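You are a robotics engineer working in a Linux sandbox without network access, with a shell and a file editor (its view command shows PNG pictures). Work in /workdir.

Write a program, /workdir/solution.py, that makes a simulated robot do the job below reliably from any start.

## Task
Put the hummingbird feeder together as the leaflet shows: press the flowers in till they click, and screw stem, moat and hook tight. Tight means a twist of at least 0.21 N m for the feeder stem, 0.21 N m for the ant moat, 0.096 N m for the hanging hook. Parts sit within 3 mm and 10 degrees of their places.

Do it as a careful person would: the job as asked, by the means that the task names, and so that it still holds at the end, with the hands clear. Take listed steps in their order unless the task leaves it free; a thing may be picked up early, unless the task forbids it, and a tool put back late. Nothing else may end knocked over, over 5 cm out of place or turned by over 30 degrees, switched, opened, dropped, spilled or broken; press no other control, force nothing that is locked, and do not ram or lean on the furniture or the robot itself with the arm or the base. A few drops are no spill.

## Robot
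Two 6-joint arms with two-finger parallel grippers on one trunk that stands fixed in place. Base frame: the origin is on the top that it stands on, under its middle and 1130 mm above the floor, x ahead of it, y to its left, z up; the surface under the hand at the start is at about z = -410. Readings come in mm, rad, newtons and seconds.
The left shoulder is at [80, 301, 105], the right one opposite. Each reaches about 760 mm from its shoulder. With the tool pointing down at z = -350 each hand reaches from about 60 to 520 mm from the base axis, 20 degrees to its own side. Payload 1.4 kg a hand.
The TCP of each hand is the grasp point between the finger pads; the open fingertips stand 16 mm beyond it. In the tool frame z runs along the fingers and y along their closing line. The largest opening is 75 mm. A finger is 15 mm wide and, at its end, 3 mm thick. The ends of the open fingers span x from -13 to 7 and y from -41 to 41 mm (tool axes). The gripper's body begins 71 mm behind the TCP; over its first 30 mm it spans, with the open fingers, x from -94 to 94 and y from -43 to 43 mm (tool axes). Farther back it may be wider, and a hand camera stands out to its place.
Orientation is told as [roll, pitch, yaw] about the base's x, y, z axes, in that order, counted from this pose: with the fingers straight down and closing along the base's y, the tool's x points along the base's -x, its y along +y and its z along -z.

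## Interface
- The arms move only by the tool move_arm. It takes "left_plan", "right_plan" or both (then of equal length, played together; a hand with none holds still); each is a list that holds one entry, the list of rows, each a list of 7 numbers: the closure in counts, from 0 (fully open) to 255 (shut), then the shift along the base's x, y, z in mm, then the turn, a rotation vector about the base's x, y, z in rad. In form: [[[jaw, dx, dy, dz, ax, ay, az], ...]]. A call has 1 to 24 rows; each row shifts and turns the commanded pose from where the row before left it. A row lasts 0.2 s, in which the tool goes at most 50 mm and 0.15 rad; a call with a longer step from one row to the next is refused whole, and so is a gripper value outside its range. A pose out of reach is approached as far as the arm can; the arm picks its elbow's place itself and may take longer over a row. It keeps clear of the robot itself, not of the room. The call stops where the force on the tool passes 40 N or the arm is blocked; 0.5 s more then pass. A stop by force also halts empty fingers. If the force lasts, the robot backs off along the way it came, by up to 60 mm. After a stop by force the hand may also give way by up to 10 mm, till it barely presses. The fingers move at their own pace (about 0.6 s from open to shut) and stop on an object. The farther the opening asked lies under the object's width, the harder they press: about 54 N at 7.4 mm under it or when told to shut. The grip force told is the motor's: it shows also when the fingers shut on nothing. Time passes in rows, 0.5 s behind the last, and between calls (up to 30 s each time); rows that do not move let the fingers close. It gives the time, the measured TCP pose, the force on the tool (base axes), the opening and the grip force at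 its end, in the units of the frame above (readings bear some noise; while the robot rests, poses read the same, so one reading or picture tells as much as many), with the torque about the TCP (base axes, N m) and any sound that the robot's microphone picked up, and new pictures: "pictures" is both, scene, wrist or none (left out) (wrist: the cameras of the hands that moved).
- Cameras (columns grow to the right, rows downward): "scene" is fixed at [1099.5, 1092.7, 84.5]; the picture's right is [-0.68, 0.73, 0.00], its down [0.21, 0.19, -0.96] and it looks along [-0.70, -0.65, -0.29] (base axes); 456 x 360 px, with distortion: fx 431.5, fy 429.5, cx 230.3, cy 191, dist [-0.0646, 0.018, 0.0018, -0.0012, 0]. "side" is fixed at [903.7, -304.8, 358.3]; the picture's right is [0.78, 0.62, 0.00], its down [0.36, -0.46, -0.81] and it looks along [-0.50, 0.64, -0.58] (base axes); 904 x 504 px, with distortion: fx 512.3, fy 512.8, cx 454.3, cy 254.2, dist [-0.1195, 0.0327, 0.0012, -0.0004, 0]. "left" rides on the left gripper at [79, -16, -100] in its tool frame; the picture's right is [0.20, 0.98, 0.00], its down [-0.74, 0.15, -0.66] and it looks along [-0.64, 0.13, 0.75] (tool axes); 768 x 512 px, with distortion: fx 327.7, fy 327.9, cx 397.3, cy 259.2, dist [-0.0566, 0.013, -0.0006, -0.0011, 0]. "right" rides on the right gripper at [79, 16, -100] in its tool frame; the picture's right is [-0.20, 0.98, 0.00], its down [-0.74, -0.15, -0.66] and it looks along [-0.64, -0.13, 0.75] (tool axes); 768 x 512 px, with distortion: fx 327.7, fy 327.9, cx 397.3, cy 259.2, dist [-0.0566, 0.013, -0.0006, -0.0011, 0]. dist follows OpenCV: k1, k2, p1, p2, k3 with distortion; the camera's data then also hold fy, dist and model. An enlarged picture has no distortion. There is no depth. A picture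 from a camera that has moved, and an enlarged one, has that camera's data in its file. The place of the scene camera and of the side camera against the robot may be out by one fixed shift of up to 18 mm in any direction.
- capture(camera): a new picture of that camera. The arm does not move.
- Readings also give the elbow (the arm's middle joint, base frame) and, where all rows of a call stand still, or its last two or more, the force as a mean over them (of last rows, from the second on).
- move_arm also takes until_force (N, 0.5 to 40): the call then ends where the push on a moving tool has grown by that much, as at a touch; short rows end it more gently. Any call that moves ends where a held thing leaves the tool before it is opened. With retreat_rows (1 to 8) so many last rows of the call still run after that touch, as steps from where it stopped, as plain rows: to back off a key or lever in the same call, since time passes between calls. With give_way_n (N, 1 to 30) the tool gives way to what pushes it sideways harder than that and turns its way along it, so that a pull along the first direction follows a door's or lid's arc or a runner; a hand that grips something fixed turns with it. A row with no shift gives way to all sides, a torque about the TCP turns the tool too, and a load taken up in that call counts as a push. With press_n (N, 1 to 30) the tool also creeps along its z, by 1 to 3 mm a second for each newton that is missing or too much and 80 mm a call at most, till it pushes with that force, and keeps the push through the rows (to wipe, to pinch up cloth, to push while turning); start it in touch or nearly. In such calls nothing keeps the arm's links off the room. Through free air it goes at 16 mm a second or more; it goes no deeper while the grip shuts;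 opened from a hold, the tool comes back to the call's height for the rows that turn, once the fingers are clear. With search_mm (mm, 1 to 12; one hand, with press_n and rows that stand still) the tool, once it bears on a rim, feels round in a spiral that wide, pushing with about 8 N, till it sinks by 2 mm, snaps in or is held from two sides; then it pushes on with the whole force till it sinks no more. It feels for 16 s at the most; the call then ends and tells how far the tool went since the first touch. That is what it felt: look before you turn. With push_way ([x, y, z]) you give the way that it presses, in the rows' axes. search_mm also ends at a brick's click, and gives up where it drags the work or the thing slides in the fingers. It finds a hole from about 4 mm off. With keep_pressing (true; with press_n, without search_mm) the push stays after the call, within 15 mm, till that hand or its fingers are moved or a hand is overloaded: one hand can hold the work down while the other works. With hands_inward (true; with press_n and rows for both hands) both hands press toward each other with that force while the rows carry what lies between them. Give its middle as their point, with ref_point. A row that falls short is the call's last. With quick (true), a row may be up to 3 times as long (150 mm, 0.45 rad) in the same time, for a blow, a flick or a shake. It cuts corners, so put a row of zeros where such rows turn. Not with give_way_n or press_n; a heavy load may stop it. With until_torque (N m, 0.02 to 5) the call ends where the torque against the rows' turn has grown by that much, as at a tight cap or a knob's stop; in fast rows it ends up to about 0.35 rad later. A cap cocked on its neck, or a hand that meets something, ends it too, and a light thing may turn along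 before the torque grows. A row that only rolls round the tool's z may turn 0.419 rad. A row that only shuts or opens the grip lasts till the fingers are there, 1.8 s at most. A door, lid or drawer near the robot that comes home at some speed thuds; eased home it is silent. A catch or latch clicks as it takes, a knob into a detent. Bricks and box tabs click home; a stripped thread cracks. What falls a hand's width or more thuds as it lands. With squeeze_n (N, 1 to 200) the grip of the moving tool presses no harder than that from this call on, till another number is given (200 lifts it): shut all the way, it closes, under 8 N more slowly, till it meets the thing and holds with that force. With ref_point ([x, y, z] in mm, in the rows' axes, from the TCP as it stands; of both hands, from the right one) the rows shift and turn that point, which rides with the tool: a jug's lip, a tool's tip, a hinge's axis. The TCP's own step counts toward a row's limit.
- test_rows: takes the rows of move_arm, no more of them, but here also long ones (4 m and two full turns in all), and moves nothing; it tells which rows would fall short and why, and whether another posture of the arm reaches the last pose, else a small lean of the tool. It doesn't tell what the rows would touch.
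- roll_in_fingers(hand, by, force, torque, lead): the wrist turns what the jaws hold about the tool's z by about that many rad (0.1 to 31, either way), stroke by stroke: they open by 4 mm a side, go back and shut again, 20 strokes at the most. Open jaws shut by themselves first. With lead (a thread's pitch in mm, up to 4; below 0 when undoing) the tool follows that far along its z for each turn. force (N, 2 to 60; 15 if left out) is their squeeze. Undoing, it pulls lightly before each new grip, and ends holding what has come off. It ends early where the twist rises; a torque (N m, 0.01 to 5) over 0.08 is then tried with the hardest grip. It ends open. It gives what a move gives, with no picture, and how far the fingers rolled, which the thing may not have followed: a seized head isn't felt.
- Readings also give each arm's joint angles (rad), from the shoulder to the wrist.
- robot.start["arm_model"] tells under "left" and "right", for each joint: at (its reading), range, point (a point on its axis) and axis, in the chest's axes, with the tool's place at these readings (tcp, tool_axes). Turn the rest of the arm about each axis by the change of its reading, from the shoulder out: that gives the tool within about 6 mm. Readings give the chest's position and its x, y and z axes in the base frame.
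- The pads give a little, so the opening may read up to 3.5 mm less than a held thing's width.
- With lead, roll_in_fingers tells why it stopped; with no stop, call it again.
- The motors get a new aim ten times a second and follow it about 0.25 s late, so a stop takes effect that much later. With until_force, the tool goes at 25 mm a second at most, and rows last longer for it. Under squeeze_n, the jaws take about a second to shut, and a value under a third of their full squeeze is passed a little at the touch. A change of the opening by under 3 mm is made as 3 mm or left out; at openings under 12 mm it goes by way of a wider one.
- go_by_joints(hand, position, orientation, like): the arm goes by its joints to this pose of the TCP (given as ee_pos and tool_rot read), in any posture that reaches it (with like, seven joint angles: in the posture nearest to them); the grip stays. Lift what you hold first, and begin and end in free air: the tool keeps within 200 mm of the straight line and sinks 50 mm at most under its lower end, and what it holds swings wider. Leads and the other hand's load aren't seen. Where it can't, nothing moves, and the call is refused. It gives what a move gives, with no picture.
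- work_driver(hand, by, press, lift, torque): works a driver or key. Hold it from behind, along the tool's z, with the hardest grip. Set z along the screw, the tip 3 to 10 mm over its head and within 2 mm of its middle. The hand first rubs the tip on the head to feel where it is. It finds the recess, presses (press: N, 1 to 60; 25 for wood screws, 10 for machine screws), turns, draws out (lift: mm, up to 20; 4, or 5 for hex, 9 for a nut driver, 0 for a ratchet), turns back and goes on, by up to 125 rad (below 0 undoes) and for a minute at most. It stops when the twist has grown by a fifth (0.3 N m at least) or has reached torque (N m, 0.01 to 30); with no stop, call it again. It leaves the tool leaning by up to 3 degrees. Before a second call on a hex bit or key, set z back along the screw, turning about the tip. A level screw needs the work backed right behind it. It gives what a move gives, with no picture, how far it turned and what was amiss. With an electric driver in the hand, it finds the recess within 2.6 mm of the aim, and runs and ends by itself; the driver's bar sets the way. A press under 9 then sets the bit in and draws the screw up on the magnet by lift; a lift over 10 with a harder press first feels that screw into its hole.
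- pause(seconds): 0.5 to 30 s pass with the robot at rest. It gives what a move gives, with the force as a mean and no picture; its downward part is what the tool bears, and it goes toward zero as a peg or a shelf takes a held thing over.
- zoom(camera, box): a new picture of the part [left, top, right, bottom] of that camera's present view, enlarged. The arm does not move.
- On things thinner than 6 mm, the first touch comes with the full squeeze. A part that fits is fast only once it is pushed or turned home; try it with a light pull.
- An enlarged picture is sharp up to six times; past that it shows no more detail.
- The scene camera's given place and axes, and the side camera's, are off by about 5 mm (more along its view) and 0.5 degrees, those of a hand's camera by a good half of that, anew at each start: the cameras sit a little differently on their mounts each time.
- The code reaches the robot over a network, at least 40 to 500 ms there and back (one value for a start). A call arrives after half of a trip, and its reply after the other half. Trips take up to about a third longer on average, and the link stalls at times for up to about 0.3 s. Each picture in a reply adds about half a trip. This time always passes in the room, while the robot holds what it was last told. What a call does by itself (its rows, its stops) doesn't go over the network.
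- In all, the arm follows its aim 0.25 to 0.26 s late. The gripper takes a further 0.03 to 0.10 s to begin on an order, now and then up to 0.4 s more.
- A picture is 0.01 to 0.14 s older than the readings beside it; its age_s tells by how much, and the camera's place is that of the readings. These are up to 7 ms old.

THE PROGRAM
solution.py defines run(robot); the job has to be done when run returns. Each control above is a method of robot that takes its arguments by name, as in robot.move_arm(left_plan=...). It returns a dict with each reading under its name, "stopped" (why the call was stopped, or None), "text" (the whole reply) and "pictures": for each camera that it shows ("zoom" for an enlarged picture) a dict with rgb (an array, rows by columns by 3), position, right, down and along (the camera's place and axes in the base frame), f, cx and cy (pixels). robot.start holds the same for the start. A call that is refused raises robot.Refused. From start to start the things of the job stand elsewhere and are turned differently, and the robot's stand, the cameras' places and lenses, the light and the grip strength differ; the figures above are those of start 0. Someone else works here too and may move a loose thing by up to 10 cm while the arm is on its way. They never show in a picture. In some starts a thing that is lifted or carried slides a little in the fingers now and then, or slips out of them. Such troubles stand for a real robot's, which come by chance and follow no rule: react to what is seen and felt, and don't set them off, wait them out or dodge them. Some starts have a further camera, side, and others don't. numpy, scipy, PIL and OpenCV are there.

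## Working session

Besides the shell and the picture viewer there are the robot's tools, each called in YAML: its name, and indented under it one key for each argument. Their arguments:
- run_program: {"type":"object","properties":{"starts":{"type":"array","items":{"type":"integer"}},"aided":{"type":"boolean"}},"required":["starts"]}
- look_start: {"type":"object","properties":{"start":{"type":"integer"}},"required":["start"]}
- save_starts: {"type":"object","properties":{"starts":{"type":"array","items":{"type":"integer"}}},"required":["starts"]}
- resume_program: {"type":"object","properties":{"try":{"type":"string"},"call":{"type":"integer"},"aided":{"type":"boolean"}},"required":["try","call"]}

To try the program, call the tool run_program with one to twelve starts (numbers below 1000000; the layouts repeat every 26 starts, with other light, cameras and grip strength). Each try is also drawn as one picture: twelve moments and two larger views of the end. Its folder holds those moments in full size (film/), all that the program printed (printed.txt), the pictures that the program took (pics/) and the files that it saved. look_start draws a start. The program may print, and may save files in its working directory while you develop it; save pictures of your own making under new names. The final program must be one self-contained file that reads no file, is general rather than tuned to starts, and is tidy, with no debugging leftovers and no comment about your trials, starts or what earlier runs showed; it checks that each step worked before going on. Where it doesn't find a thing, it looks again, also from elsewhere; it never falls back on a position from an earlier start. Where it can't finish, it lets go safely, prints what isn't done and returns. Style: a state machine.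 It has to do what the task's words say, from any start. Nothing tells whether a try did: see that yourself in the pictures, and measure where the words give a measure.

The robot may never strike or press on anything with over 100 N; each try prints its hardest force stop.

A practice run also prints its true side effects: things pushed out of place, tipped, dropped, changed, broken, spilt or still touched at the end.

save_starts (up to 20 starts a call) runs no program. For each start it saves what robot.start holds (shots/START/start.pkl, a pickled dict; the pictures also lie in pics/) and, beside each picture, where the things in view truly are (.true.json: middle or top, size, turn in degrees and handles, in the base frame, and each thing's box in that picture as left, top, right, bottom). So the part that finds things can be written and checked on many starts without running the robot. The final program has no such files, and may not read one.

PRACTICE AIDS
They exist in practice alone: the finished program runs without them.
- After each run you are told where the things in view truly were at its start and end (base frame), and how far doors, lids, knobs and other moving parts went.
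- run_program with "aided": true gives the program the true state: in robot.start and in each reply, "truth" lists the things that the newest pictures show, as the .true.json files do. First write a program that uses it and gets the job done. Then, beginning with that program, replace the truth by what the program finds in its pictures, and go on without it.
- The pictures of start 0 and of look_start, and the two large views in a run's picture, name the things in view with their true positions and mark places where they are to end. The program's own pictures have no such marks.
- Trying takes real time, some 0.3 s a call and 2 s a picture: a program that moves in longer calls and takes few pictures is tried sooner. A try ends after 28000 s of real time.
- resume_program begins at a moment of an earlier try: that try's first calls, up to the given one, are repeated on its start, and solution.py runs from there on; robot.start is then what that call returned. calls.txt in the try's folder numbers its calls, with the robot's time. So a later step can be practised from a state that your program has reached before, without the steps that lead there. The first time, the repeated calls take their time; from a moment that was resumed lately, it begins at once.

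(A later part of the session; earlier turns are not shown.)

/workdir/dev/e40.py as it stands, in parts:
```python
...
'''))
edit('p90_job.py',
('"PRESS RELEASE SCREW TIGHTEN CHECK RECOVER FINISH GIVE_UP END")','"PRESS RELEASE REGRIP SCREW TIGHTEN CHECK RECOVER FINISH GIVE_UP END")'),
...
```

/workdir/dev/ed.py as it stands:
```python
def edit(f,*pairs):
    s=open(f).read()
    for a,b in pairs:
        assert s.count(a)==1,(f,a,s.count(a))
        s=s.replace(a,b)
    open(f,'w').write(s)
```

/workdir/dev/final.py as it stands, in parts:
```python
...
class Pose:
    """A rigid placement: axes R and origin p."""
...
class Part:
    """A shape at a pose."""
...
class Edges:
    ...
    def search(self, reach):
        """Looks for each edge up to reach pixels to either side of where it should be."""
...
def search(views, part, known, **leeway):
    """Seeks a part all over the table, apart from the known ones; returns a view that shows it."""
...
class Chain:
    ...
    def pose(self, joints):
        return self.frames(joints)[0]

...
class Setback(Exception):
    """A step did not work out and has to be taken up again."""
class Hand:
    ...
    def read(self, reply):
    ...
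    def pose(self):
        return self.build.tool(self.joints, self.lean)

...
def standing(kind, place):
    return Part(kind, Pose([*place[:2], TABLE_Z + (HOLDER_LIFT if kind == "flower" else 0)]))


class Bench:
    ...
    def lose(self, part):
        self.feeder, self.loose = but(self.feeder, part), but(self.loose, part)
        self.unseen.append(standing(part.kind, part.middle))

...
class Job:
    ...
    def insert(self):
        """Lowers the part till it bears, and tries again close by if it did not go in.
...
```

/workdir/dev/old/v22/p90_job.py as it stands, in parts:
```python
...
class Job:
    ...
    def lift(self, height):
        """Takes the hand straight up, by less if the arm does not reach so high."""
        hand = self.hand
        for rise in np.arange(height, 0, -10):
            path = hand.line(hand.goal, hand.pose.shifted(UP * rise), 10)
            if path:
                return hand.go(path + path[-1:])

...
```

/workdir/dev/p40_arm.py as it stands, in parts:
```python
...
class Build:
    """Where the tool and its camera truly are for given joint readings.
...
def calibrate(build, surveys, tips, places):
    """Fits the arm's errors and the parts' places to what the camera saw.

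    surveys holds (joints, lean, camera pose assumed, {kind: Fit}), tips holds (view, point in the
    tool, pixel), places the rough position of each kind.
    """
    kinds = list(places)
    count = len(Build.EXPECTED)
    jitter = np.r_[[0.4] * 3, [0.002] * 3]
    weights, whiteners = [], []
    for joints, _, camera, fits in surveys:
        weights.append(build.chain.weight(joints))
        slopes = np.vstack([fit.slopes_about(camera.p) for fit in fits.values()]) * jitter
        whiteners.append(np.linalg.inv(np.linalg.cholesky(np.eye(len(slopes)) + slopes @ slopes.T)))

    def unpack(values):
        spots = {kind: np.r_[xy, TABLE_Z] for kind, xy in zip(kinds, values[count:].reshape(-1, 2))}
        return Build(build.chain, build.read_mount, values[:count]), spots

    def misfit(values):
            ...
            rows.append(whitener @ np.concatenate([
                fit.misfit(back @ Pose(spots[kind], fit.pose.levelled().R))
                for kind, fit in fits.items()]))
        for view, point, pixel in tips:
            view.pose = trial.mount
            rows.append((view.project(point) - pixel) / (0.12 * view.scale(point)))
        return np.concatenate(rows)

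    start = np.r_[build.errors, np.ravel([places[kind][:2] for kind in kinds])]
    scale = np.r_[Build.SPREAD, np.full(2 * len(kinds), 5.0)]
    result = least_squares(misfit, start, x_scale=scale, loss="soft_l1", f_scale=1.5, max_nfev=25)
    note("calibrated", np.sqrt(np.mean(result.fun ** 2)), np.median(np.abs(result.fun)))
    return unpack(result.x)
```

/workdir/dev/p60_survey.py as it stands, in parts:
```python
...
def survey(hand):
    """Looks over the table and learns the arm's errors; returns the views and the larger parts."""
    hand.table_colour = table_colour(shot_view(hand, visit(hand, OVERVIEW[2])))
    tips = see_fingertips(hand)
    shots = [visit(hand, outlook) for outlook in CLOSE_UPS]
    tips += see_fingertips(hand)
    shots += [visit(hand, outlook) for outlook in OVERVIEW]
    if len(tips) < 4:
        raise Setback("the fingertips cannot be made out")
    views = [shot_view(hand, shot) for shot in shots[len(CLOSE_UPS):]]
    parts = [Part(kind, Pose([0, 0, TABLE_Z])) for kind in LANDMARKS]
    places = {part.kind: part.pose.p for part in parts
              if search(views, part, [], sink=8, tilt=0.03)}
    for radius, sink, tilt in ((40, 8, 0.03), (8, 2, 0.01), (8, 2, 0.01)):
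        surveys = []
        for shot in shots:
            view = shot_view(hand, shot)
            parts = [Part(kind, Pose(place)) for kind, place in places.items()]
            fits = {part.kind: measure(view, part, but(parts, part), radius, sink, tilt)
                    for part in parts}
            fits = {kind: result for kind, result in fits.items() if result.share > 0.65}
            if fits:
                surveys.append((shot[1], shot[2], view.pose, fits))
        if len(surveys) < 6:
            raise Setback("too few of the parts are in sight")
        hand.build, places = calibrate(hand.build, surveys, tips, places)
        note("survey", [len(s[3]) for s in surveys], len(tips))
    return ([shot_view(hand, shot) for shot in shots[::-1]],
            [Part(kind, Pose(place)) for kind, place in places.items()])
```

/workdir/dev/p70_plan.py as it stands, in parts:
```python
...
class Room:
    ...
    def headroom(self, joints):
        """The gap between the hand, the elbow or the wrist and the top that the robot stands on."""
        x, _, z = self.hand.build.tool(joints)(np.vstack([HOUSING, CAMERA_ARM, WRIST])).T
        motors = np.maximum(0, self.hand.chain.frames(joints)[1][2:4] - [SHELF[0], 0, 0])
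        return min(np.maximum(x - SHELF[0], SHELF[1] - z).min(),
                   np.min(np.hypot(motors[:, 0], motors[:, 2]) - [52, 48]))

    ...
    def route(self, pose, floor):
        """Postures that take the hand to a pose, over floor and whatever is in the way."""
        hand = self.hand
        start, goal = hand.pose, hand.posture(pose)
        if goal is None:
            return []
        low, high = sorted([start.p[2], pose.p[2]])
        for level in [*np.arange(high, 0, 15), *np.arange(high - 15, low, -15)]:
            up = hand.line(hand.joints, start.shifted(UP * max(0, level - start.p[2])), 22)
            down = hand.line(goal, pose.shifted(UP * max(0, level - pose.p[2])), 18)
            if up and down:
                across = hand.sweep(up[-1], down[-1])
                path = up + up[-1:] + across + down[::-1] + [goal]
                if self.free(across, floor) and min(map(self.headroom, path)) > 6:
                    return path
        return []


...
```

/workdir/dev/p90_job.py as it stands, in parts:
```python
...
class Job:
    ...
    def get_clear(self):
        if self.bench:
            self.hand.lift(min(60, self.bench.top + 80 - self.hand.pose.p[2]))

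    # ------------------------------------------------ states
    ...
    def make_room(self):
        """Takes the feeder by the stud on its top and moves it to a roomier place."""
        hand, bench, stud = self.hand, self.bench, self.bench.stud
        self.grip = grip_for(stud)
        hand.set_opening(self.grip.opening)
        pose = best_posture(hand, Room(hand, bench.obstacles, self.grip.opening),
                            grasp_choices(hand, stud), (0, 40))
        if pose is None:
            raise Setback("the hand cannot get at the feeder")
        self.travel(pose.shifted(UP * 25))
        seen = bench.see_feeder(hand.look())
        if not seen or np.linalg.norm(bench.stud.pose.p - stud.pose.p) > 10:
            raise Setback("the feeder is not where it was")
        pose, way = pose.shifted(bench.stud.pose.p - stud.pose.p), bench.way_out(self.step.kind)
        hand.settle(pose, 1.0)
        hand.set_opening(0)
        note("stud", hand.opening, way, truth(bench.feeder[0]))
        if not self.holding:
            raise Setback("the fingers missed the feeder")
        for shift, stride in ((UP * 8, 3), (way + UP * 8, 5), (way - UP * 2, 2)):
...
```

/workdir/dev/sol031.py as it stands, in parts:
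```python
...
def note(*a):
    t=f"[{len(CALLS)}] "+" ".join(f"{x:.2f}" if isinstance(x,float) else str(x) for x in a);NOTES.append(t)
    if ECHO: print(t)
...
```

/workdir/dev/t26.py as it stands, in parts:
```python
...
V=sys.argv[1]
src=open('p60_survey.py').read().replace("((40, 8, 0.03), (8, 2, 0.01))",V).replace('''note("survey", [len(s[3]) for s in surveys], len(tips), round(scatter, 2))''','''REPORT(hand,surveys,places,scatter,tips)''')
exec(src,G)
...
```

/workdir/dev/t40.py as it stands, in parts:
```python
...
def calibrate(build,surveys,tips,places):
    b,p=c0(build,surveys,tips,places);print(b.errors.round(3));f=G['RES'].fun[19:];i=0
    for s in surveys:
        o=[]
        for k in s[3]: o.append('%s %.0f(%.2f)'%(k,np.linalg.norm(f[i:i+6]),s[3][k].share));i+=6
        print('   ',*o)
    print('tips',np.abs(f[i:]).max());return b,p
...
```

```bash
cd /workdir/dev; cat p20_parts.py p25_steps.py; cat d00_dev.py dv.py mk.sh nt.sh; cat t39.py t40.py
```

```text
# ---------------------------------------------------------------- the parts

# Colours are given relative to the table top's.
COLOURS = {
    "table": (1.0, 1.0, 1.0), "red": (0.9, 0.25, 0.32), "green": (0.3, 0.65, 0.45),
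    "yellow": (1.15, 0.97, 0.38), "orange": (1.1, 0.6, 0.25), "brass": (0.75, 0.6, 0.22),
    "white": (1.15, 1.22, 1.38), "clear": (0.95, 1.0, 1.09), "dark": (0.25, 0.22, 0.25),
    "wood": (0.8, 0.65, 0.45),
}
COLOUR_NAMES = list(COLOURS)
PORTS = circle(40, 10, 6)                  # the mouths of the cover's holes


def lathe(colour, *outline, at=(0.0, 0.0)):
    """Segments (x, y, r0, z0, r1, z1, colour) of a surface turned about a vertical axis."""
    return [(*at, *a, *b, COLOUR_NAMES.index(colour)) for a, b in zip(outline, outline[1:])]


def stud(z, length):
    return lathe("brass", (2.9, z), (2.9, z + length - 1), (2, z + length), (0, z + length))


def petals():
    return sum((lathe("yellow", (0, 12.8), (5.3, 12.8), (5.3, 21), (0, 21), at=point[:2])
                for point in circle(7.3, 0, 5)), [])


# Each shape stands on its own z = 0, sizes in mm.
SHAPES = {name: np.array(segments) for name, segments in {
    "dish": lathe("clear", (56, 0), (60, 3), (60, 13), (66, 15), (66, 17), (60, 17), (60, 34),
                  (58, 34), (58, 3), (0, 3))
    + lathe("red", (11.8, 3), (11.8, 10), (8, 10), (8, 47), (5.5, 50), (0, 50)) + stud(50, 12),
    "ring": lathe("red", (62.2, 0), (64.8, 0), (65.6, 2), (65.6, 10), (65, 11), (61.7, 11),
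                  (61.7, 2), (62.2, 0))
    + lathe("red", (86.4, 0), (90.3, 0), (90.3, 4), (89.3, 5), (86, 5), (86.4, 0)),
    "guard": lathe("white", (8.5, 0), (52, 0), (52, 3), (13, 3), (13, 15), (12, 16), (8.5, 16),
                   (8.5, 0)),
    "cover": lathe("red", (8.5, 6.2), (56, 6.2), (56, 0), (57.5, 0), (57.5, 6), (64, 6), (64, 9),
                   (63, 10), (14, 10), (14, 23), (13, 24), (8.5, 24), (8.5, 6.2)),
    "flower": lathe("yellow", (0, 0), (4, 0), (4.5, 1), (4.5, 12.8))
    + lathe("yellow", (5, 21), (0, 21)) + petals()
    + lathe("orange", (4.5, 21.1), (0, 21.1)) + lathe("dark", (1.5, 21.2), (0, 21.2)),
    "stem": lathe("red", (0, 0), (12.5, 0), (13, 15), (5, 23), (5, 67), (11, 73), (11, 75), (4, 75),
                  (4, 85), (0, 85)) + stud(85, 12),
    "shade": lathe("green", (4.6, 22), (67, 0), (69, 0), (69, 1.5), (40, 16), (13, 25), (13, 34),
                   (4.6, 34), (4.6, 22)),
    "moat": lathe("red", (0, 0), (21, 0), (24, 3), (24, 25), (23, 26), (21.5, 26), (21.5, 3),
                  (7, 3), (7, 29), (0, 29)) + stud(29, 10),
    "hook": lathe("brass", (0, 0), (9.7, 0), (10, 12.5), (1.8, 15.5), (1.8, 27), (0, 27)),
    "stud": stud(0, 10),                                      # the feeder's top, at any stage
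    "socket": lathe("wood", (21, 0), (21, 11), (0, 11)),      # the holder round one flower
}.items()}

# The hook's wire, and the ball that it sweeps as it turns.
WIRE = np.array([(13.2 * np.cos(a), 0, 44 + 13.2 * np.sin(a)) for a in np.linspace(-1.1, 3.2, 24)])
WIRE_BALL = np.vstack([WIRE @ turn(UP * angle).T for angle in np.arange(8) * np.pi / 4])
SHAPES["whole hook"] = np.vstack([SHAPES["hook"]] + [
    lathe("brass", (0, z - 2.3), (2.3, z), (0, z + 2.3), at=(x, 0)) for x, _, z in WIRE])

# What tells how a part is turned: points, the colour they have or lack, and the part's symmetry.
MARKS = {
    "ring": (np.vstack([circle(r, 4, 6) for r in (72, 76, 80)]), "red", 1, 6),
    "cover": (np.vstack([circle(r, 8, 6) for r in (38.5, 40, 41.5)]), "red", -1, 6),
    "flower": (np.vstack([circle(r, 21, 5) for r in (10.5, 11.5)]), "yellow", 1, 5),
    "hook": (WIRE, "brass", 1, 1),
}


@functools.cache
def surface(kind):
    """Points all over a shape."""
    points = [WIRE_BALL] if kind == "hook" else []
    for x, y, r0, z0, r1, z1, _ in SHAPES[kind]:
        for r, z in np.linspace((r0, z0), (r1, z1), int(np.hypot(r1 - r0, z1 - z0) / 7) + 2):
            points.append(circle(r, z, int(min(2 * r, 8 + r)) + 1) + [x, y, 0])
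    return np.unique(np.vstack(points).round(1), axis=0)


class Part:
    """A shape at a pose."""

    def __init__(self, kind, pose):
        self.kind = kind
        self.pose = pose
        self.shape = SHAPES[kind]
        self.height = self.shape[:, [3, 5]].max()
        self.radius = np.max(self.shape[:, [2, 4]].max(1) + np.hypot(*self.shape[:, :2].T))
        self.size = np.hypot(self.radius, self.height / 2)
        self.small = self.radius < 30
        self.tipping = np.arctan2(self.shape[self.shape[:, 3] < 1, 2].max(), 0.35 * self.height)
        self.ported = False
        self.tries = 0

    def show_ports(self):
        """Adds the holes to the cover's shape, once it is known how the cover is turned."""
        walls = [lathe("red", (4.8, 6.2), (4.8, 9.4), (5.4, 10), at=point[:2]) for point in PORTS]
        self.shape, self.ported = np.vstack([SHAPES[self.kind], *walls]), True

    @property
    def middle(self):
        return self.pose([0, 0, self.height / 2])

    @property
    def upright(self):
        return angle_between(self.pose.axis, UP) < 0.17

    @property
    def lowest(self):
        return self.pose(surface(self.kind))[:, 2].min()

    def cast(self, eye, rays):
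        """How far each ray from eye runs till it meets the part, and the colour there."""
        x, y, r0, z0, r1, z1, colour = self.shape.T
        o = self.pose.inverse(eye)
        d = rays @ self.pose.R
        dx, dy, dz = d[:, :1], d[:, 1:2], d[:, 2:]
        ox, oy = o[0] - x, o[1] - y
        flat = z0 == z1
        slope = (r1 - r0) / np.where(flat, 1, z1 - z0)
        radius = r0 + slope * (o[2] - z0)
        a = dx ** 2 + dy ** 2 - (slope * dz) ** 2
        b = ox * dx + oy * dy - radius * slope * dz
        c = ox ** 2 + oy ** 2 - radius ** 2
        with np.errstate(divide="ignore", invalid="ignore"):
            t = (z0 - o[2]) / dz
            where = ox + t * dx + 1j * (oy + t * dy)
            hit = flat & (t > 0) & ((np.abs(where) - r0) * (np.abs(where) - r1) <= 0)
            if self.ported:
                folded = np.abs(where) * np.exp(1j * wrap(np.angle(where), np.pi / 3))
                hit &= np.abs(folded - PORTS[0, 0]) > np.where(z0 < 10, 4.8, 5.4)
            reach = np.where(hit, t, np.inf)
            root = np.sqrt(b * b - a * c)
            for t in ((-b - root) / a, (-b + root) / a):
                z = o[2] + t * dz
                hit = ~flat & (t > 0) & ((z - z0) * (z - z1) <= 0)
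                reach = np.minimum(reach, np.where(hit, t, np.inf))
        return reach.min(1), colour[reach.argmin(1)].astype(int)

    def contours(self, eye, spacing):
        """Points and tangents on the creases and on the outlines as seen from eye."""
        o = self.pose.inverse(eye)
        points, tangents = [], []
        rims = np.unique(np.r_[self.shape[:, :4], self.shape[:, [0, 1, 4, 5]]], axis=0)
        for x, y, r, z in rims[rims[:, 2] > 0]:
            a = np.linspace(0, 2 * np.pi, max(16, int(2 * np.pi * r / spacing)), endpoint=False)
            points.append(np.c_[x + r * np.cos(a), y + r * np.sin(a), 0 * a + z])
            tangents.append(np.c_[-np.sin(a), np.cos(a), 0 * a])
        for x, y, r0, z0, r1, z1, _ in self.shape:
            if z0 == z1:
                continue
            cosine = (r0 + (r1 - r0) / (z1 - z0) * (o[2] - z0)) / np.hypot(o[0] - x, o[1] - y)
            count = int(np.hypot(r1 - r0, z1 - z0) / spacing + 0.5)
            if abs(cosine) >= 1 or not count:
                continue
            share = (np.arange(count)[:, None] + 0.5) / count
            for side in (-1, 1):
                a = np.arctan2(o[1] - y, o[0] - x) + side * np.arccos(cosine)
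                ends = np.array([[x + r * np.cos(a), y + r * np.sin(a), z]
                                 for r, z in ((r0, z0), (r1, z1))])
                points.append(ends[0] + share * (ends[1] - ends[0]))
                tangents.append(np.tile(unit(ends[1] - ends[0]), (count, 1)))
        return self.pose(np.vstack(points)), np.vstack(tangents) @ self.pose.R.T


def extent(parts):
    """The middle and the radius of a ball round some parts."""
    largest = max(parts, key=lambda part: part.size)
    return largest.middle, max(np.hypot(np.linalg.norm(part.middle - largest.middle), part.size)
                               for part in parts)


def first_hit(parts, eye, rays):
    """Distance, colour and part index of what each ray meets first (the table if nothing)."""
    reach = np.full(len(rays), np.inf)
    colour = np.zeros(len(rays), int)
    which = np.full(len(rays), -1)
    for index, part in enumerate(parts):
        miss = np.linalg.norm(np.cross(rays, part.middle - eye), axis=1)
        near = np.flatnonzero(miss < part.size + 1)
        if len(near):
            t, c = part.cast(eye, rays[near])
            nearer = t < reach[near]
            hit = near[nearer]
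            reach[hit], colour[hit], which[hit] = t[nearer], c[nearer], index
    return reach, colour, which


# The leaflet's steps. Heights are those of a part's foot over the dish's: where it meets its mate,
# where it comes to rest when slid on, and where it is home. twist is what counts as tight.
Step = namedtuple("Step", "kind entry rest home twist")
STEPS = [Step("ring", 34, 18, 18, 0), Step("guard", 50, 10, 10, 0), Step("cover", 44, 28, 28, 0),
         *[Step("flower", 38.5, 30, 29, 0)] * len(PORTS),
         Step("stem", 62, 55, 52, 0.21), Step("shade", 127, 105, 105, 0),
         Step("moat", 149, 142, 139, 0.21), Step("hook", 178, 174, 168, 0.096)]
PITCH = 1.0

import pickle,traceback,time,sys,base64,zlib
np.set_printoptions(precision=2,suppress=True,linewidth=200)
NOTES=[];CALLS=[]
def note(*a):
    t=f"[{len(CALLS)}] "+" ".join(f"{x:.2f}" if isinstance(x,float) else str(x) for x in a);NOTES.append(t)
    if ECHO: print(t)
ECHO=False
def slim(r):
    r=dict(r)
    if r.get('pictures'): r['pictures']={k:dict(v,rgb=None) for k,v in r['pictures'].items()}
    return r
RESUME=None
def fatten(r):
    r=dict(r)
    if r.get('pictures'): r['pictures']={k:dict(v,rgb=(cv2.imread(v['rgb']) if isinstance(v['rgb'],str) else cv2.imdecode(np.frombuffer(v['rgb'],np.uint8),1))[:,:,::-1].copy()) for k,v in r['pictures'].items()}
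    return r
def load_calls(d):
    import glob,os
    st,calls,*parent=pickle.load(open(d+'/calls.pkl','rb'))
    if parent:
        k=0
        if parent[0]:
            st,old=load_calls('/workdir/runs/'+parent[0][0]);k=parent[0][1];calls[:k]=old[:k]
        else:
            for c,v in st['pictures'].items(): v['rgb']=d+'/pics/000_%s.png'%c
        F=[f for f in sorted(glob.glob(d+'/pics/*.png'),key=lambda f:int(os.path.basename(f).split('_')[0])) if not os.path.basename(f).startswith('000_')]
        P=[v for c in calls[k:] for v in c[2].get('pictures',{}).values()]
        assert len(F)==len(P),(len(F),len(P))
        for f,v in zip(F,P): v['rgb']=f
    return st,calls
class Spy:
    def __init__(s,robot):
        s.robot=robot;s.start=robot.start;s.Refused=robot.Refused;s.old=[]
        if RESUME and not getattr(type(robot),'replay',0):
            st,calls=load_calls('/workdir/runs/'+RESUME[0]);s.start=fatten(st);s.old=calls[:RESUME[1]]
        s.truth=s.start.get('truth')
    def __getattr__(s,name):
        def call(**k):
            if len(CALLS)<len(s.old):
                n,kk,r=s.old[len(CALLS)];r=fatten(r)
                if n!=name or kk!=k: NOTES.append('[%d] DIFFERS'%len(CALLS))
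                k=kk
            else: r=getattr(s.robot,name)(**k)
            CALLS.append((name,k,slim(r)))
            if r.get('truth'): s.truth=r['truth'];TRUTH.clear();TRUTH.update(enumerate(r['truth']))
            odd=[l[:150] for l in r.get('text','').split('\n') if (l.startswith(('stopped','heard')) or 'out of reach' in l) and 'as much as was asked' not in l]
            if odd: note('!',odd)
            return r
        return call
def spied(fn):
    def run(robot):
        spy=Spy(robot)
        try: fn(spy)
        except Exception: note(traceback.format_exc());print(NOTES[-1][-1200:])
        if not getattr(type(robot),'replay',0):
            import resource;note('cpu',time.process_time(),'MB',resource.getrusage(0).ru_maxrss//1000);pickle.dump((slim(spy.start),CALLS,RESUME),open('calls.pkl','wb'));open('notes.txt','w').write("\n".join(NOTES)+"\n")
    return run
TRUTH={}
def truth(part):
    T=[t for t in TRUTH.values() if t['name'].split()[-1]==('port' if part.kind=='flower' else part.kind)]
    if not T: return ''
    t=min(T,key=lambda t:np.linalg.norm(np.array(t['centre'][:2])-part.pose.p[:2]))
    return "T(%d %d z%d y%d t%d)"%(*t['centre'][:2],np.mean(t['foot_top_z'])+410-(59 if part.kind=='hook' else part.height)/2+0.5,t['yaw'],t['tilt'])
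TIME_LIMIT=3300
run=spied(run)
#!/bin/bash
cd /workdir/dev; cat p[0-9][0-9]_*.py d00_dev.py "$@" > ../solution.py
#!/bin/bash
# nt.sh RUN_START : notes, squeezed
n=$(printf %03d ${1%_*}); sed -e 's/  */ /g' -e 's/\[ /[/g' -e 's/ \]/]/g' -e 's/ \[\]//g' /workdir/runs/${n}_start${1#*_}/notes.txt | cut -c1-${2:-230}
from rp import *
import sys
G=program(False)
r=Rep(sys.argv[1]);G['park_right_arm'](r);H=G['Hand'](r)
m0=G['measure'];c0=G['calibrate']
def measure(view,part,*a,**k):
    res=m0(view,part,*a,**k)
    if part.kind=='guard' and view.frames(part.middle,0): print('  guard',a[1:],'%.2f'%res.share,round(res.length),part.pose.p.round())
    return res
def calibrate(*a):
    b,p=c0(*a);print({k:v[:2].round() for k,v in p.items()});return b,p
G['measure']=measure;G['calibrate']=calibrate
G['survey'](H)
from rp import *
import sys,time
G=program(False)
r=Rep(sys.argv[1]);G['park_right_arm'](r);H=G['Hand'](r)
c0=G['calibrate'];l0=G['least_squares']
def ls(*a,**k):
    t=time.time();res=l0(*a,**k);print('nfev',res.nfev,res.status,'cost',res.cost,'%.1fs'%(time.time()-t));G['RES']=res;return res
def calibrate(build,surveys,tips,places):
    b,p=c0(build,surveys,tips,places);print(b.errors.round(3));f=G['RES'].fun[19:];i=0
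    for s in surveys:
        o=[]
        for k in s[3]: o.append('%s %.0f(%.2f)'%(k,np.linalg.norm(f[i:i+6]),s[3][k].share));i+=6
        print('   ',*o)
    print('tips',np.abs(f[i:]).max());return b,p
G['least_squares']=ls;G['calibrate']=calibrate
G['survey'](H)
```

```bash
cd /workdir/dev; cat ed.py; cat > /tmp/e1.py <<'EOF'
import sys; sys.path.insert(0,'/workdir/dev')
from ed import edit
edit('p40_arm.py',
('''    kinds = list(places)
''','''    kinds = [kind for kind in places if any(kind in fits for *_, fits in surveys)]
'''),
('''    start = np.r_[build.errors, np.ravel([places[kind][:2] for kind in kinds])]
    scale = np.r_[Build.SPREAD, np.full(2 * len(kinds), 5.0)]
    result = least_squares(misfit, start, x_scale=scale, loss="soft_l1", f_scale=1.5, max_nfev=25)
    note("calibrated", np.sqrt(np.mean(result.fun ** 2)), np.median(np.abs(result.fun)))
    return unpack(result.x)''',
'''    values = np.r_[build.errors, np.ravel([places[kind][:2] for kind in kinds])]
    scale = np.r_[Build.SPREAD, np.full(2 * len(kinds), 5.0)]
    for outlier in (15, 4, 1.5):
        values = least_squares(misfit, values, x_scale=scale, loss="soft_l1", f_scale=outlier,
                               max_nfev=20).x
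    note("calibrated", np.sqrt(np.mean(misfit(values) ** 2)), np.median(np.abs(misfit(values))))
    return unpack(values)'''))
edit('p60_survey.py',
('''        hand.build, places = calibrate(hand.build, surveys, tips, places)
''','''        hand.build, measured = calibrate(hand.build, surveys, tips, places)
        places |= measured
'''))
EOF
python3 /tmp/e1.py; for r in 32_272 32_298 32_274 27_192 28_218; do (python3 t40.py $r > /tmp/t40_$r.txt 2>&1 &) ; done; sleep 100; for r in 32_272 32_298 32_274 27_192 28_218; do echo == $r; grep -v '^    ' /tmp/t40_$r.txt | cut -c1-200; done; nproc
```

```text
def edit(f,*pairs):
    s=open(f).read()
    for a,b in pairs:
        assert s.count(a)==1,(f,a,s.count(a))
        s=s.replace(a,b)
    open(f,'w').write(s)
== 32_272
nfev 14 3 cost 217.12300272801343 8.4s
nfev 4 2 cost 200.84343851710156 3.1s
nfev 4 2 cost 158.97767244534657 2.8s
[ 4.58 -0.   -0.02 -0.    0.01 -0.   -0.09  0.01  0.05  0.    0.    0.01  0.    2.27  1.56 -1.25  0.   -0.   -0.  ]
tips 1.4606739680256104
nfev 4 2 cost 161.54722289758732 3.0s
nfev 4 2 cost 154.32137710382614 2.9s
nfev 4 2 cost 128.96043850641385 2.9s
[ 3.69 -0.   -0.02  0.    0.01  0.   -0.09  0.02  0.05  0.    0.    0.01  0.    2.21  1.58 -1.24  0.01 -0.   -0.  ]
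tips 1.4285301761779072
nfev 4 2 cost 162.07519536928262 3.1s
nfev 4 2 cost 154.59325256570622 3.3s
nfev 4 2 cost 128.62325832604466 2.9s
[ 3.63 -0.   -0.02  0.    0.01  0.   -0.09  0.01  0.05  0.    0.    0.01  0.    2.23  1.53 -1.22  0.   -0.   -0.  ]
tips 1.456434818711721
== 32_298
nfev 11 2 cost 225.34038829677405 6.2s
nfev 4 2 cost 205.52771057321718 3.0s
nfev 4 2 cost 159.72570792437006 3.0s
[ 4.94 -0.   -0.02 -0.    0.01 -0.   -0.09  0.02  0.05  0.    0.    0.01  0.   -5.89  2.3   6.09 -0.    0.    0.  ]
tips 1.3695926326366434
nfev 4 2 cost 163.62019299248635 2.9s
nfev 4 2 cost 156.7290192335238 3.1s
nfev 4 2 cost 131.18041493886545 3.1s
[ 3.58 -0.   -0.02 -0.    0.01 -0.   -0.09  0.01  0.05  0.    0.    0.01  0.   -5.83  2.22  6.16 -0.    0.    0.  ]
tips 1.3958865069276984
nfev 4 2 cost 163.55937825543043 3.1s
nfev 4 2 cost 156.59951232761503 3.3s
nfev 4 2 cost 130.86592170028635 3.5s
[ 3.62 -0.   -0.02 -0.    0.01 -0.   -0.09  0.01  0.05  0.    0.    0.01  0.   -5.84  2.21  6.17 -0.    0.    0.  ]
tips 1.400294665156756
== 32_274
nfev 14 2 cost 153.83353355207618 8.4s
nfev 3 2 cost 147.1732720764442 2.2s
nfev 4 2 cost 123.28157566396439 2.8s
[ 4.47 -0.01 -0.01 -0.    0.01 -0.01 -0.05 -0.01  0.09  0.    0.    0.01  0.   -0.64  1.05  4.84 -0.   -0.    0.01]
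tips 2.187466455710757
nfev 5 2 cost 151.5165514805241 3.9s
nfev 3 2 cost 145.25578814280234 2.1s
nfev 4 2 cost 122.82618798509611 2.7s
[ 4.03 -0.01 -0.01 -0.    0.01 -0.01 -0.05 -0.01  0.09  0.    0.    0.01  0.   -0.6   1.12  4.86 -0.   -0.    0.01]
tips 2.2179931607007646
nfev 5 3 cost 146.6583506172929 3.1s
nfev 3 2 cost 140.76124533905318 2.6s
nfev 4 2 cost 119.44119696555498 3.0s
[ 3.99 -0.01 -0.01 -0.    0.01 -0.01 -0.05 -0.01  0.09  0.    0.    0.01  0.   -0.6   1.11  4.86 -0.   -0.    0.01]
tips 2.2148133187265806
== 27_192
nfev 14 3 cost 230.68581581633308 6.6s
nfev 4 2 cost 212.79107223707558 2.9s
nfev 5 2 cost 164.774909101589 3.5s
[ 0.2  -0.01 -0.02  0.    0.01 -0.   -0.02 -0.03  0.04  0.    0.    0.01  0.   -0.64 -3.22  0.18 -0.   -0.   -0.  ]
tips 1.9164717924392318
nfev 6 3 cost 148.3095585928509 2.9s
nfev 6 3 cost 140.7912132129199 2.4s
nfev 4 2 cost 116.80404951825558 2.7s
[-0.29 -0.01 -0.02 -0.    0.01 -0.   -0.02 -0.03  0.04  0.    0.    0.01  0.   -0.52 -3.17  0.2  -0.   -0.   -0.  ]
tips 2.0199740704054676
nfev 4 2 cost 146.6705437736781 2.8s
nfev 4 2 cost 139.5107335844135 2.8s
nfev 4 2 cost 116.21439195419121 3.1s
[-0.3  -0.01 -0.02 -0.    0.01 -0.   -0.02 -0.03  0.04  0.    0.    0.01  0.   -0.52 -3.16  0.2   0.   -0.   -0.  ]
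tips 2.0143837442481134
== 28_218
nfev 15 2 cost 179.90751850465102 10.2s
nfev 4 2 cost 169.5787699424411 2.9s
nfev 4 2 cost 137.22448974409426 2.6s
[-0.19 -0.01 -0.02  0.    0.01 -0.01 -0.02 -0.03  0.04  0.    0.    0.01  0.    4.76 -0.53  0.07 -0.    0.   -0.  ]
tips 1.39375431522275
nfev 7 3 cost 152.6792780715897 2.9s
nfev 7 3 cost 145.6390124018606 3.8s
nfev 4 2 cost 121.24656227575673 2.8s
[-0.3  -0.01 -0.02  0.    0.01 -0.01 -0.01 -0.03  0.04  0.    0.    0.01  0.    4.75 -0.52  0.08 -0.    0.   -0.  ]
tips 1.384487421688296
nfev 6 2 cost 151.77031128555106 4.1s
nfev 6 2 cost 144.805448568705 2.1s
nfev 4 2 cost 120.55529319211726 0.9s
[-0.26 -0.01 -0.02  0.    0.01 -0.01 -0.01 -0.03  0.04  0.    0.    0.01  0.    4.75 -0.52  0.08 -0.    0.   -0.  ]
tips 1.3852473359853381
2
```

```bash
cd /workdir/dev; cat > /tmp/e2.py <<'EOF'
import sys; sys.path.insert(0,'/workdir/dev')
from ed import edit
edit('p60_survey.py',
('''            [Part(kind, Pose(place)) for kind, place in places.items()])''',
'''            [standing(kind, place) for kind, place in places.items()])'''))
edit('p90_job.py',
('''                if pose is None:
                    raise Setback(f"the hand cannot get at the {part.kind}")
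''','''                if pose is None:
                    if part.tries > 2:
                        bench.lose(part)
                    raise Setback(f"the hand cannot get at the {part.kind}")
'''),
('''            self.hand.lift(min(60, self.bench.top + 80 - self.hand.pose.p[2]))
''','''            level = self.bench.top + (80 if self.seat else 40)
            self.hand.lift(min(60, level - self.hand.pose.p[2]))
'''))
edit('p70_plan.py',
('''        low, high = sorted([start.p[2], pose.p[2]])
''','''        low, high = sorted([start.p[2], pose.p[2]])
        least = min(6, self.headroom(hand.joints) - 2)
'''),
('''min(map(self.headroom, path)) > 6:''','''min(map(self.headroom, path)) > least:'''))
EOF
python3 /tmp/e2.py; ./nt.sh 32_274 200 | grep -n -A45 "== INSERT moat" | head -90
```

```text
670:[774] == INSERT moat
671-[775] down [-5.68 0.92 -1.32] [4. 7. 0. -1. -6. 5.] [-1. 1. -1. -1. -1. -1.]
672-[776] lower (0, 5) 151.00 [0. 3.02 150.72] T(353 364 z152 y62 t1) 
673-[777] lower (0, 5) 147.25 [-0.79 3.02 147.56] T(353 364 z149 y62 t1) 
674-[778] lower (0, 5) 143.50 [-0.39 2.07 143.24] T(353 363 z145 y62 t1) 
675-[779] lower (0, 5) 139.75 [-0.23 3.12 141.5] T(353 364 z143 y62 t1) 
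676-[780] lower (0, 5) 136.00 [0.52 3.27 141.32] T(354 364 z143 y62 t1) 
677-[782] down [-1.45 -0.17 0.79] [3. 8. 4. 0. -2. 4.] [-1. 1. -1. -1. -1. -1.]
678-[783] held 3 0.52 [-1.98 -0.65 -0.01] [0.33 0.57] T(360 364 z151 y62 t1) [367.05 354.32 157.2]
679-[783] held 12 0.53 [-1.88 -0.38 -0.24] [0.75 0.87] T(360 364 z151 y62 t1) [367.16 354.59 156.96]
680-[783] feeder 0 False 11 0.95 291 [-2.1 -0.18 0.] 4.20 T(352 361 z0 y72 t0)
681-[784] feeder 0 True 11 0.00 0 [0. 0. 0.] 0.00 T(352 361 z0 y72 t0)
682-[785] down [-1.27 1.01 -4.41] [4. 6. 7. -0. 0. 5.] [-1. 1. -1. -1. -1. -1.]
683-[786] down [2.94 1.75 -4.2] [3. 12. 5. -5. 1. 4.] [-1. 1. -1. -1. -1. -1.]
684-[787] down [4.53 0.4 2.44] [2. 12. 1. -12. 3. 3.] [-1. 1. -1. -1. -1. -1.]
685-[788] down [2.8 0.73 2.36] [2. 7. 3. -12. 2. 5.] [-1. 1. -1. -1. -1. -1.]
686-[789] lower (0, 0) 146.50 [-2.58 -0.48 148.71] T(356 363 z142 y62 t1) 
687-[790] lower (0, 0) 143.67 [-2.52 -0.58 148.64] T(356 363 z143 y62 t1) 
688-[792] down [-4.39 -0.06 1.71] [2. 4. 1. -9. 2. 3.] [-1. 1. -1. -1. -1. -1.]
689-[793] held 3 0.49 [0.21 0.02 -0.] [0.34 -0.42] T(363 364 z150 y62 t1) [370.26 354.83 156.18]
690-[793] held 12 0.49 [0.43 0.17 -0.21] [0.71 -0.56] T(363 364 z150 y62 t1) [370.49 354.98 155.97]
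691-[793] feeder 0 False 11 0.94 279 [2.88 0.81 0.] -2.42 T(355 363 z0 y72 t0)
692-[794] feeder 0 True 11 0.00 0 [0. 0. 0.] 0.00 T(355 363 z0 y72 t0)
693-[795] down [-5.07 -0.8 -4.71] [1. 2. 5. -5. 2. 2.] [-1. 1. -1. -1. -1. -1.]
694-[796] down [-0.68 -0.75 -4.08] [1. 9. 2. -3. 3. 2.] [-1. 1. -1. -1. -1. -1.]
695-[797] down [-0.3 -0.46 -4.13] [2. 12. 12. -12. 2. 5.] [-1. 1. -1. -1. -1. -1.]
696-[798] down [-0.33 -0.11 -4.12] [3. 12. 9. -12. 2. 5.] [-1. 1. -1. -1. -1. -1.]
697-[799] lower (-1.2, 0) 146.50 [-0.82 0.16 154.85] T(361 365 z149 y62 t0) 
698-[801] down [2.6 0.37 2.77] [3. 12. 6. -12. 1. 4.] [-1. 1. -1. -1. -1. -1.]
699-[802] held 3 0.50 [0.17 -0.01 -0.] [0.51 -0.19] T(358 364 z149 y62 t0) [365.78 355.14 155.27]
700-[802] held 12 0.51 [0.26 0.38 -0.22] [1.12 -0.09] T(358 364 z149 y62 t0) [365.87 355.53 155.05]
701-[802] feeder 0 False 11 0.97 363 [0.25 -0.38 0.01] -2.56 T(355 363 z0 y72 t0)
702-[803] feeder 0 True 11 0.00 0 [0. 0. 0.] -0.00 T(355 363 z0 y72 t0)
703-[804] down [2.44 -0.42 -3.87] [3. 9. 5. -10. 1. 4.] [-1. 1. -1. -1. -1. -1.]
704-[805] down [2.5 -0.34 -3.91] [4. 12. 8. -12. -2. 4.] [-1. 1. -1. -1. -1. -1.]
705-[806] down [2.08 -0.02 -3.65] [4. 12. 3. -12. -3. 4.] [-1. 1. -1. -1. -1. -1.]
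706-[807] down [1.99 -0.35 -3.64] [4. 12. 7. -12. -5. 5.] [-1. 1. -1. -1. -1. -1.]
707-[808] lower (0, 0) 146.50 [-2.1 0.3 154.59] T(360 364 z149 y61 t1) 
708-[810] down [1.32 0.19 3.1] [4. 12. 5. -12. -6. 6.] [-1. 1. -1. -1. -1. -1.]
709-[811] held 3 0.51 [0.05 0.11 -0.] [0.49 -0.02] T(360 365 z149 y61 t0) [367.16 355.06 154.95]
710-[811] held 12 0.51 [0.21 0.39 -0.24] [0.93 0.06] T(360 365 z149 y61 t0) [367.32 355.35 154.71]
711-[811] feeder 0 False 11 0.98 351 [0.66 -0.48 0.01] -0.17 T(356 363 z0 y72 t0)
712-[812] feeder 0 True 11 0.00 0 [0. 0. 0.] 0.00 T(356 363 z0 y72 t0)
713-[813] down [2.48 -0.31 -3.59] [4. 7. 7. -12. -6. 7.] [-1. 1. -1. -1. -1. -1.]
714-[814] down [2.19 -0.22 -3.33] [3. 12. 9. -12. -12. 5.] [-1. 1. -1. -1. -1. -1.]
715-[815] down [1.63 -0.18 -3.23] [3. 12. 9. -12. -12. 4.] [-1. 1. -1. -1. -1. -1.]
--
734:[829] == INSERT moat
735-[830] down [1.57 0.81 4.83] [2. -12. 6. 12. 12. 3.] [-1. 1. -1. -1. -1. -1.]
736-[831] lower (0, 5) 151.00 [-0.9 4.77 149.23] T(358 366 z149 y56 t1) 
737-[832] lower (0, 5) 147.25 [-0.71 4.91 148.86] T(358 366 z149 y55 t1) 
738-[833] lower (0, 5) 143.50 [-0.31 4.85 148.83] T(359 366 z149 y55 t2) 
739-[835] down [2.01 -0.1 3.3] [3. -12. 7. 12. 12. 1.] [-1. 1. -1. -1. -1. -1.]
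740-[836] held 3 0.85 [0.32 -0.08 -0.02] [-0.14 -0.1] T(357 361 z155 y55 t1) [369.63 354.65 154.69]
741-[836] feeder 0 False 11 0.95 279 [0.05 0.3 0.01] 4.72 T(359 362 z0 y72 t0)
742-[837] feeder 0 True 11 0.00 0 [0. 0. 0.] 0.00 T(359 362 z0 y72 t0)
743-[838] down [0.94 -0.64 0.53] [4. -12. 9. 12. 12. 3.] [-1. 1. -1. -1. -1. -1.]
744-[839] down [-3.33 -1.05 0.08] [5. -12. 7. 12. 12. 4.] [-1. 1. -1. -1. -1. -1.]
745-[840] down [1.22 0.4 0.24] [5. -12. 10. 12. 11. 4.] [-1. 1. -1. -1. -1. -1.]
746-[841] down [0.32 0.45 1.02] [5. -12. 9. 12. 11. 4.] [-1. 1. -1. -1. -1. -1.]
747-[842] lower (0, 0) 146.50 [0.46 0.01 145.89] T(359 362 z146 y56 t1) 
748-[843] lower (0, 0) 143.67 [0.05 0.42 143.7] T(359 362 z144 y56 t1) 
749-[844] lower (0, 0) 140.83 [-0.35 0.38 142.64] T(359 362 z143 y56 t1) 
750-[845] lower (0, 0) 138.00 [0.97 0.51 142.3] T(360 362 z142 y55 t0) 
751-[845] == RELEASE moat
752-[848] == REGRIP moat
753-[850] down [-0.56 1.11 -0.17] [4. -12. 11. 10. 11. 3.] [-1. 1. -1. -1. -1. -1.]
754-[851] feeder 0 False 11 0.84 201 [2.11 2.5 0.] -0.08 T(360 362 z0 y72 t0)
755-[852] feeder 0 True 11 0.93 210 [-0.27 0.16 0.05] -0.00 T(360 362 z0 y72 t0)
756-[853] down [0.58 0.62 0.17] [-9. -9. 11. 6. -7. -7.] [-1. 1. -1. -1. -1. -1.]
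757-[854] regrip 46.30 [-0.28 0.2 0.15] T(359 362 z142 y55 t0) [-10.96 0.15]
758-[854] == SCREW moat
759-[857] stroke False 0.04 [1.63 -2.12 -1.41] [-0.55 -0.76] T(360 362 z142 y-41 t0) T(360 362 z0 y72 t0) 
760-[858] stroke False 0.01 [0.39 -3.63 -1.31] [-0.09 -0.77] T(360 363 z141 y-135 t0) T(360 363 z0 y72 t0) 
761-[861] == REGRIP moat
762-[864] down [-2.09 -1.46 1.94] [0. 0. 0. 0. 0. 0.] [-1. 1. -1. -1. -1. -1.]
763-[865] feeder 0 False 11 0.92 246 [-0.17 2.22 -0.] 0.01 T(360 362 z0 y72 t0)
764-[866] feeder 0 True 11 0.88 234 [-0.36 0.23 0.06] -0.00 T(360 362 z0 y72 t0)
765-[867] down [0.14 -0.1 1.33] [2. -4. 5. -0. 1. 1.] [-1. 1. -1. -1. -1. -1.]
766-[868] regrip 46.80 [-0.85 -0.2 1.41] T(359 362 z142 y-135 t0) [-9.98 0.56]
767-[868] == SCREW moat
768-[871] stroke False 0.05 [1.73 -1.31 -2.32] [-0.2 -0.37] T(359 363 z141 y128 t0) T(359 362 z0 y72 t0) 
769-[872] stroke False 0.03 [0.5 -3.04 -2.27] [0.07 -0.85] T(359 363 z141 y34 t0) T(359 363 z0 y72 t0) 
770-[875] == REGRIP moat
771-[878] down [-1.1 -1.47 2.39] [0. 0. 0. 0. 0. 0.] [-1. 1. -1. -1. -1. -1.]
772-[879] feeder 0 False 11 0.92 240 [0.1 1.72 0.] 0.01 T(359 363 z0 y72 t0)
773-[880] feeder 0 True 11 0.89 231 [-0.39 0.17 0.06] -0.00 T(359 363 z0 y72 t0)
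774-[881] down [-0.94 0.18 1.56] [3. -5. 5. 0. 3. 3.] [-1. 1. -1. -1. -1. -1.]
775-[882] down [0.92 0.23 0.62] [3. -9. 8. -1. 4. 3.] [-1. 1. -1. -1. -1. -1.]
776-[883] regrip 45.60 [-0.4 -0.08 0.5] T(358 362 z141 y34 t0) [-9.16 0.16]
```

```bash
cd /workdir/dev; cat > t42.py <<'EOF'
import re,glob,sys,collections
import numpy as np
E={'flower':38.5,'stem':62,'moat':149,'hook':178}
D=collections.defaultdict(list)
for run in sys.argv[1:]:
  for f in sorted(glob.glob('/workdir/runs/%03d_start*/notes.txt'%int(run))):
    L=open(f).read().split('\n');kind=None
    for i,l in enumerate(L):
        m=re.search(r'== INSERT (\w+)',l)
        if m: kind=m.group(1)
        if re.search(r'lower \(0, [5-9]',l) and not re.search(r'lower \(0, [5-9]',L[i+1]):
            v=[float(x) for x in re.search(r'\) [\d.]+ \[([^\]]*)\]',l).group(1).split()]
            t=re.search(r'T\((\d+) (\d+) z(-?\d+)',l)
            if t: D[kind].append((int(t.group(3))-E[kind],v[2]-E[kind],np.hypot(*v[:2]),f.split('/')[-2]+l.split(']')[0]))
for k,v in D.items():
    a=np.array([x[:3] for x in v]);print(k,len(v),'true',np.percentile(a[:,0],[0,5,50,95,100]),'read',np.percentile(a[:,1],[0,5,50,95,100]).round(1),'off',np.percentile(a[:,2],[0,5,50,95,100]).round(1))
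    for x in v:
        if x[0]<-2.5 or abs(x[1])>4: print('   ',x[0],round(x[1],1),round(x[2],1),x[3])
EOF
python3 t42.py 27 28 31 32
```

```text
flower 251 true [-0.5  0.5  0.5  0.5  0.5] read [-4.  -0.4  1.   2.8  5. ] off [4.  4.4 5.2 6.4 7.5]
    0.5 5.0 5.2 028_start220[324
    0.5 4.9 5.4 028_start220[362
    0.5 4.3 5.1 028_start220[403
    0.5 4.6 5.0 028_start228[438
    0.5 4.6 4.6 031_start249[418
stem 45 true [0. 0. 0. 0. 1.] read [-6.  -3.2 -1.3  1.2  2.1] off [3.6 4.2 5.2 5.6 6. ]
    1 -6.0 5.0 027_start199[452
moat 45 true [-6.  0.  0.  0.  1.] read [-7.7 -3.9 -2.3 -0.5 -0.1] off [3.3 4.  5.2 5.9 6. ]
    0 -4.4 5.4 027_start197[613
    -6 -7.7 3.3 032_start274[780
hook 36 true [-8.  0.  0.  0.  0.] read [-4.2 -2.7 -1.   1.1  1.5] off [4.4 4.7 5.4 6.4 8. ]
    0 -4.2 5.2 027_start199[845
    -8 -2.9 8.0 028_start222[835
```

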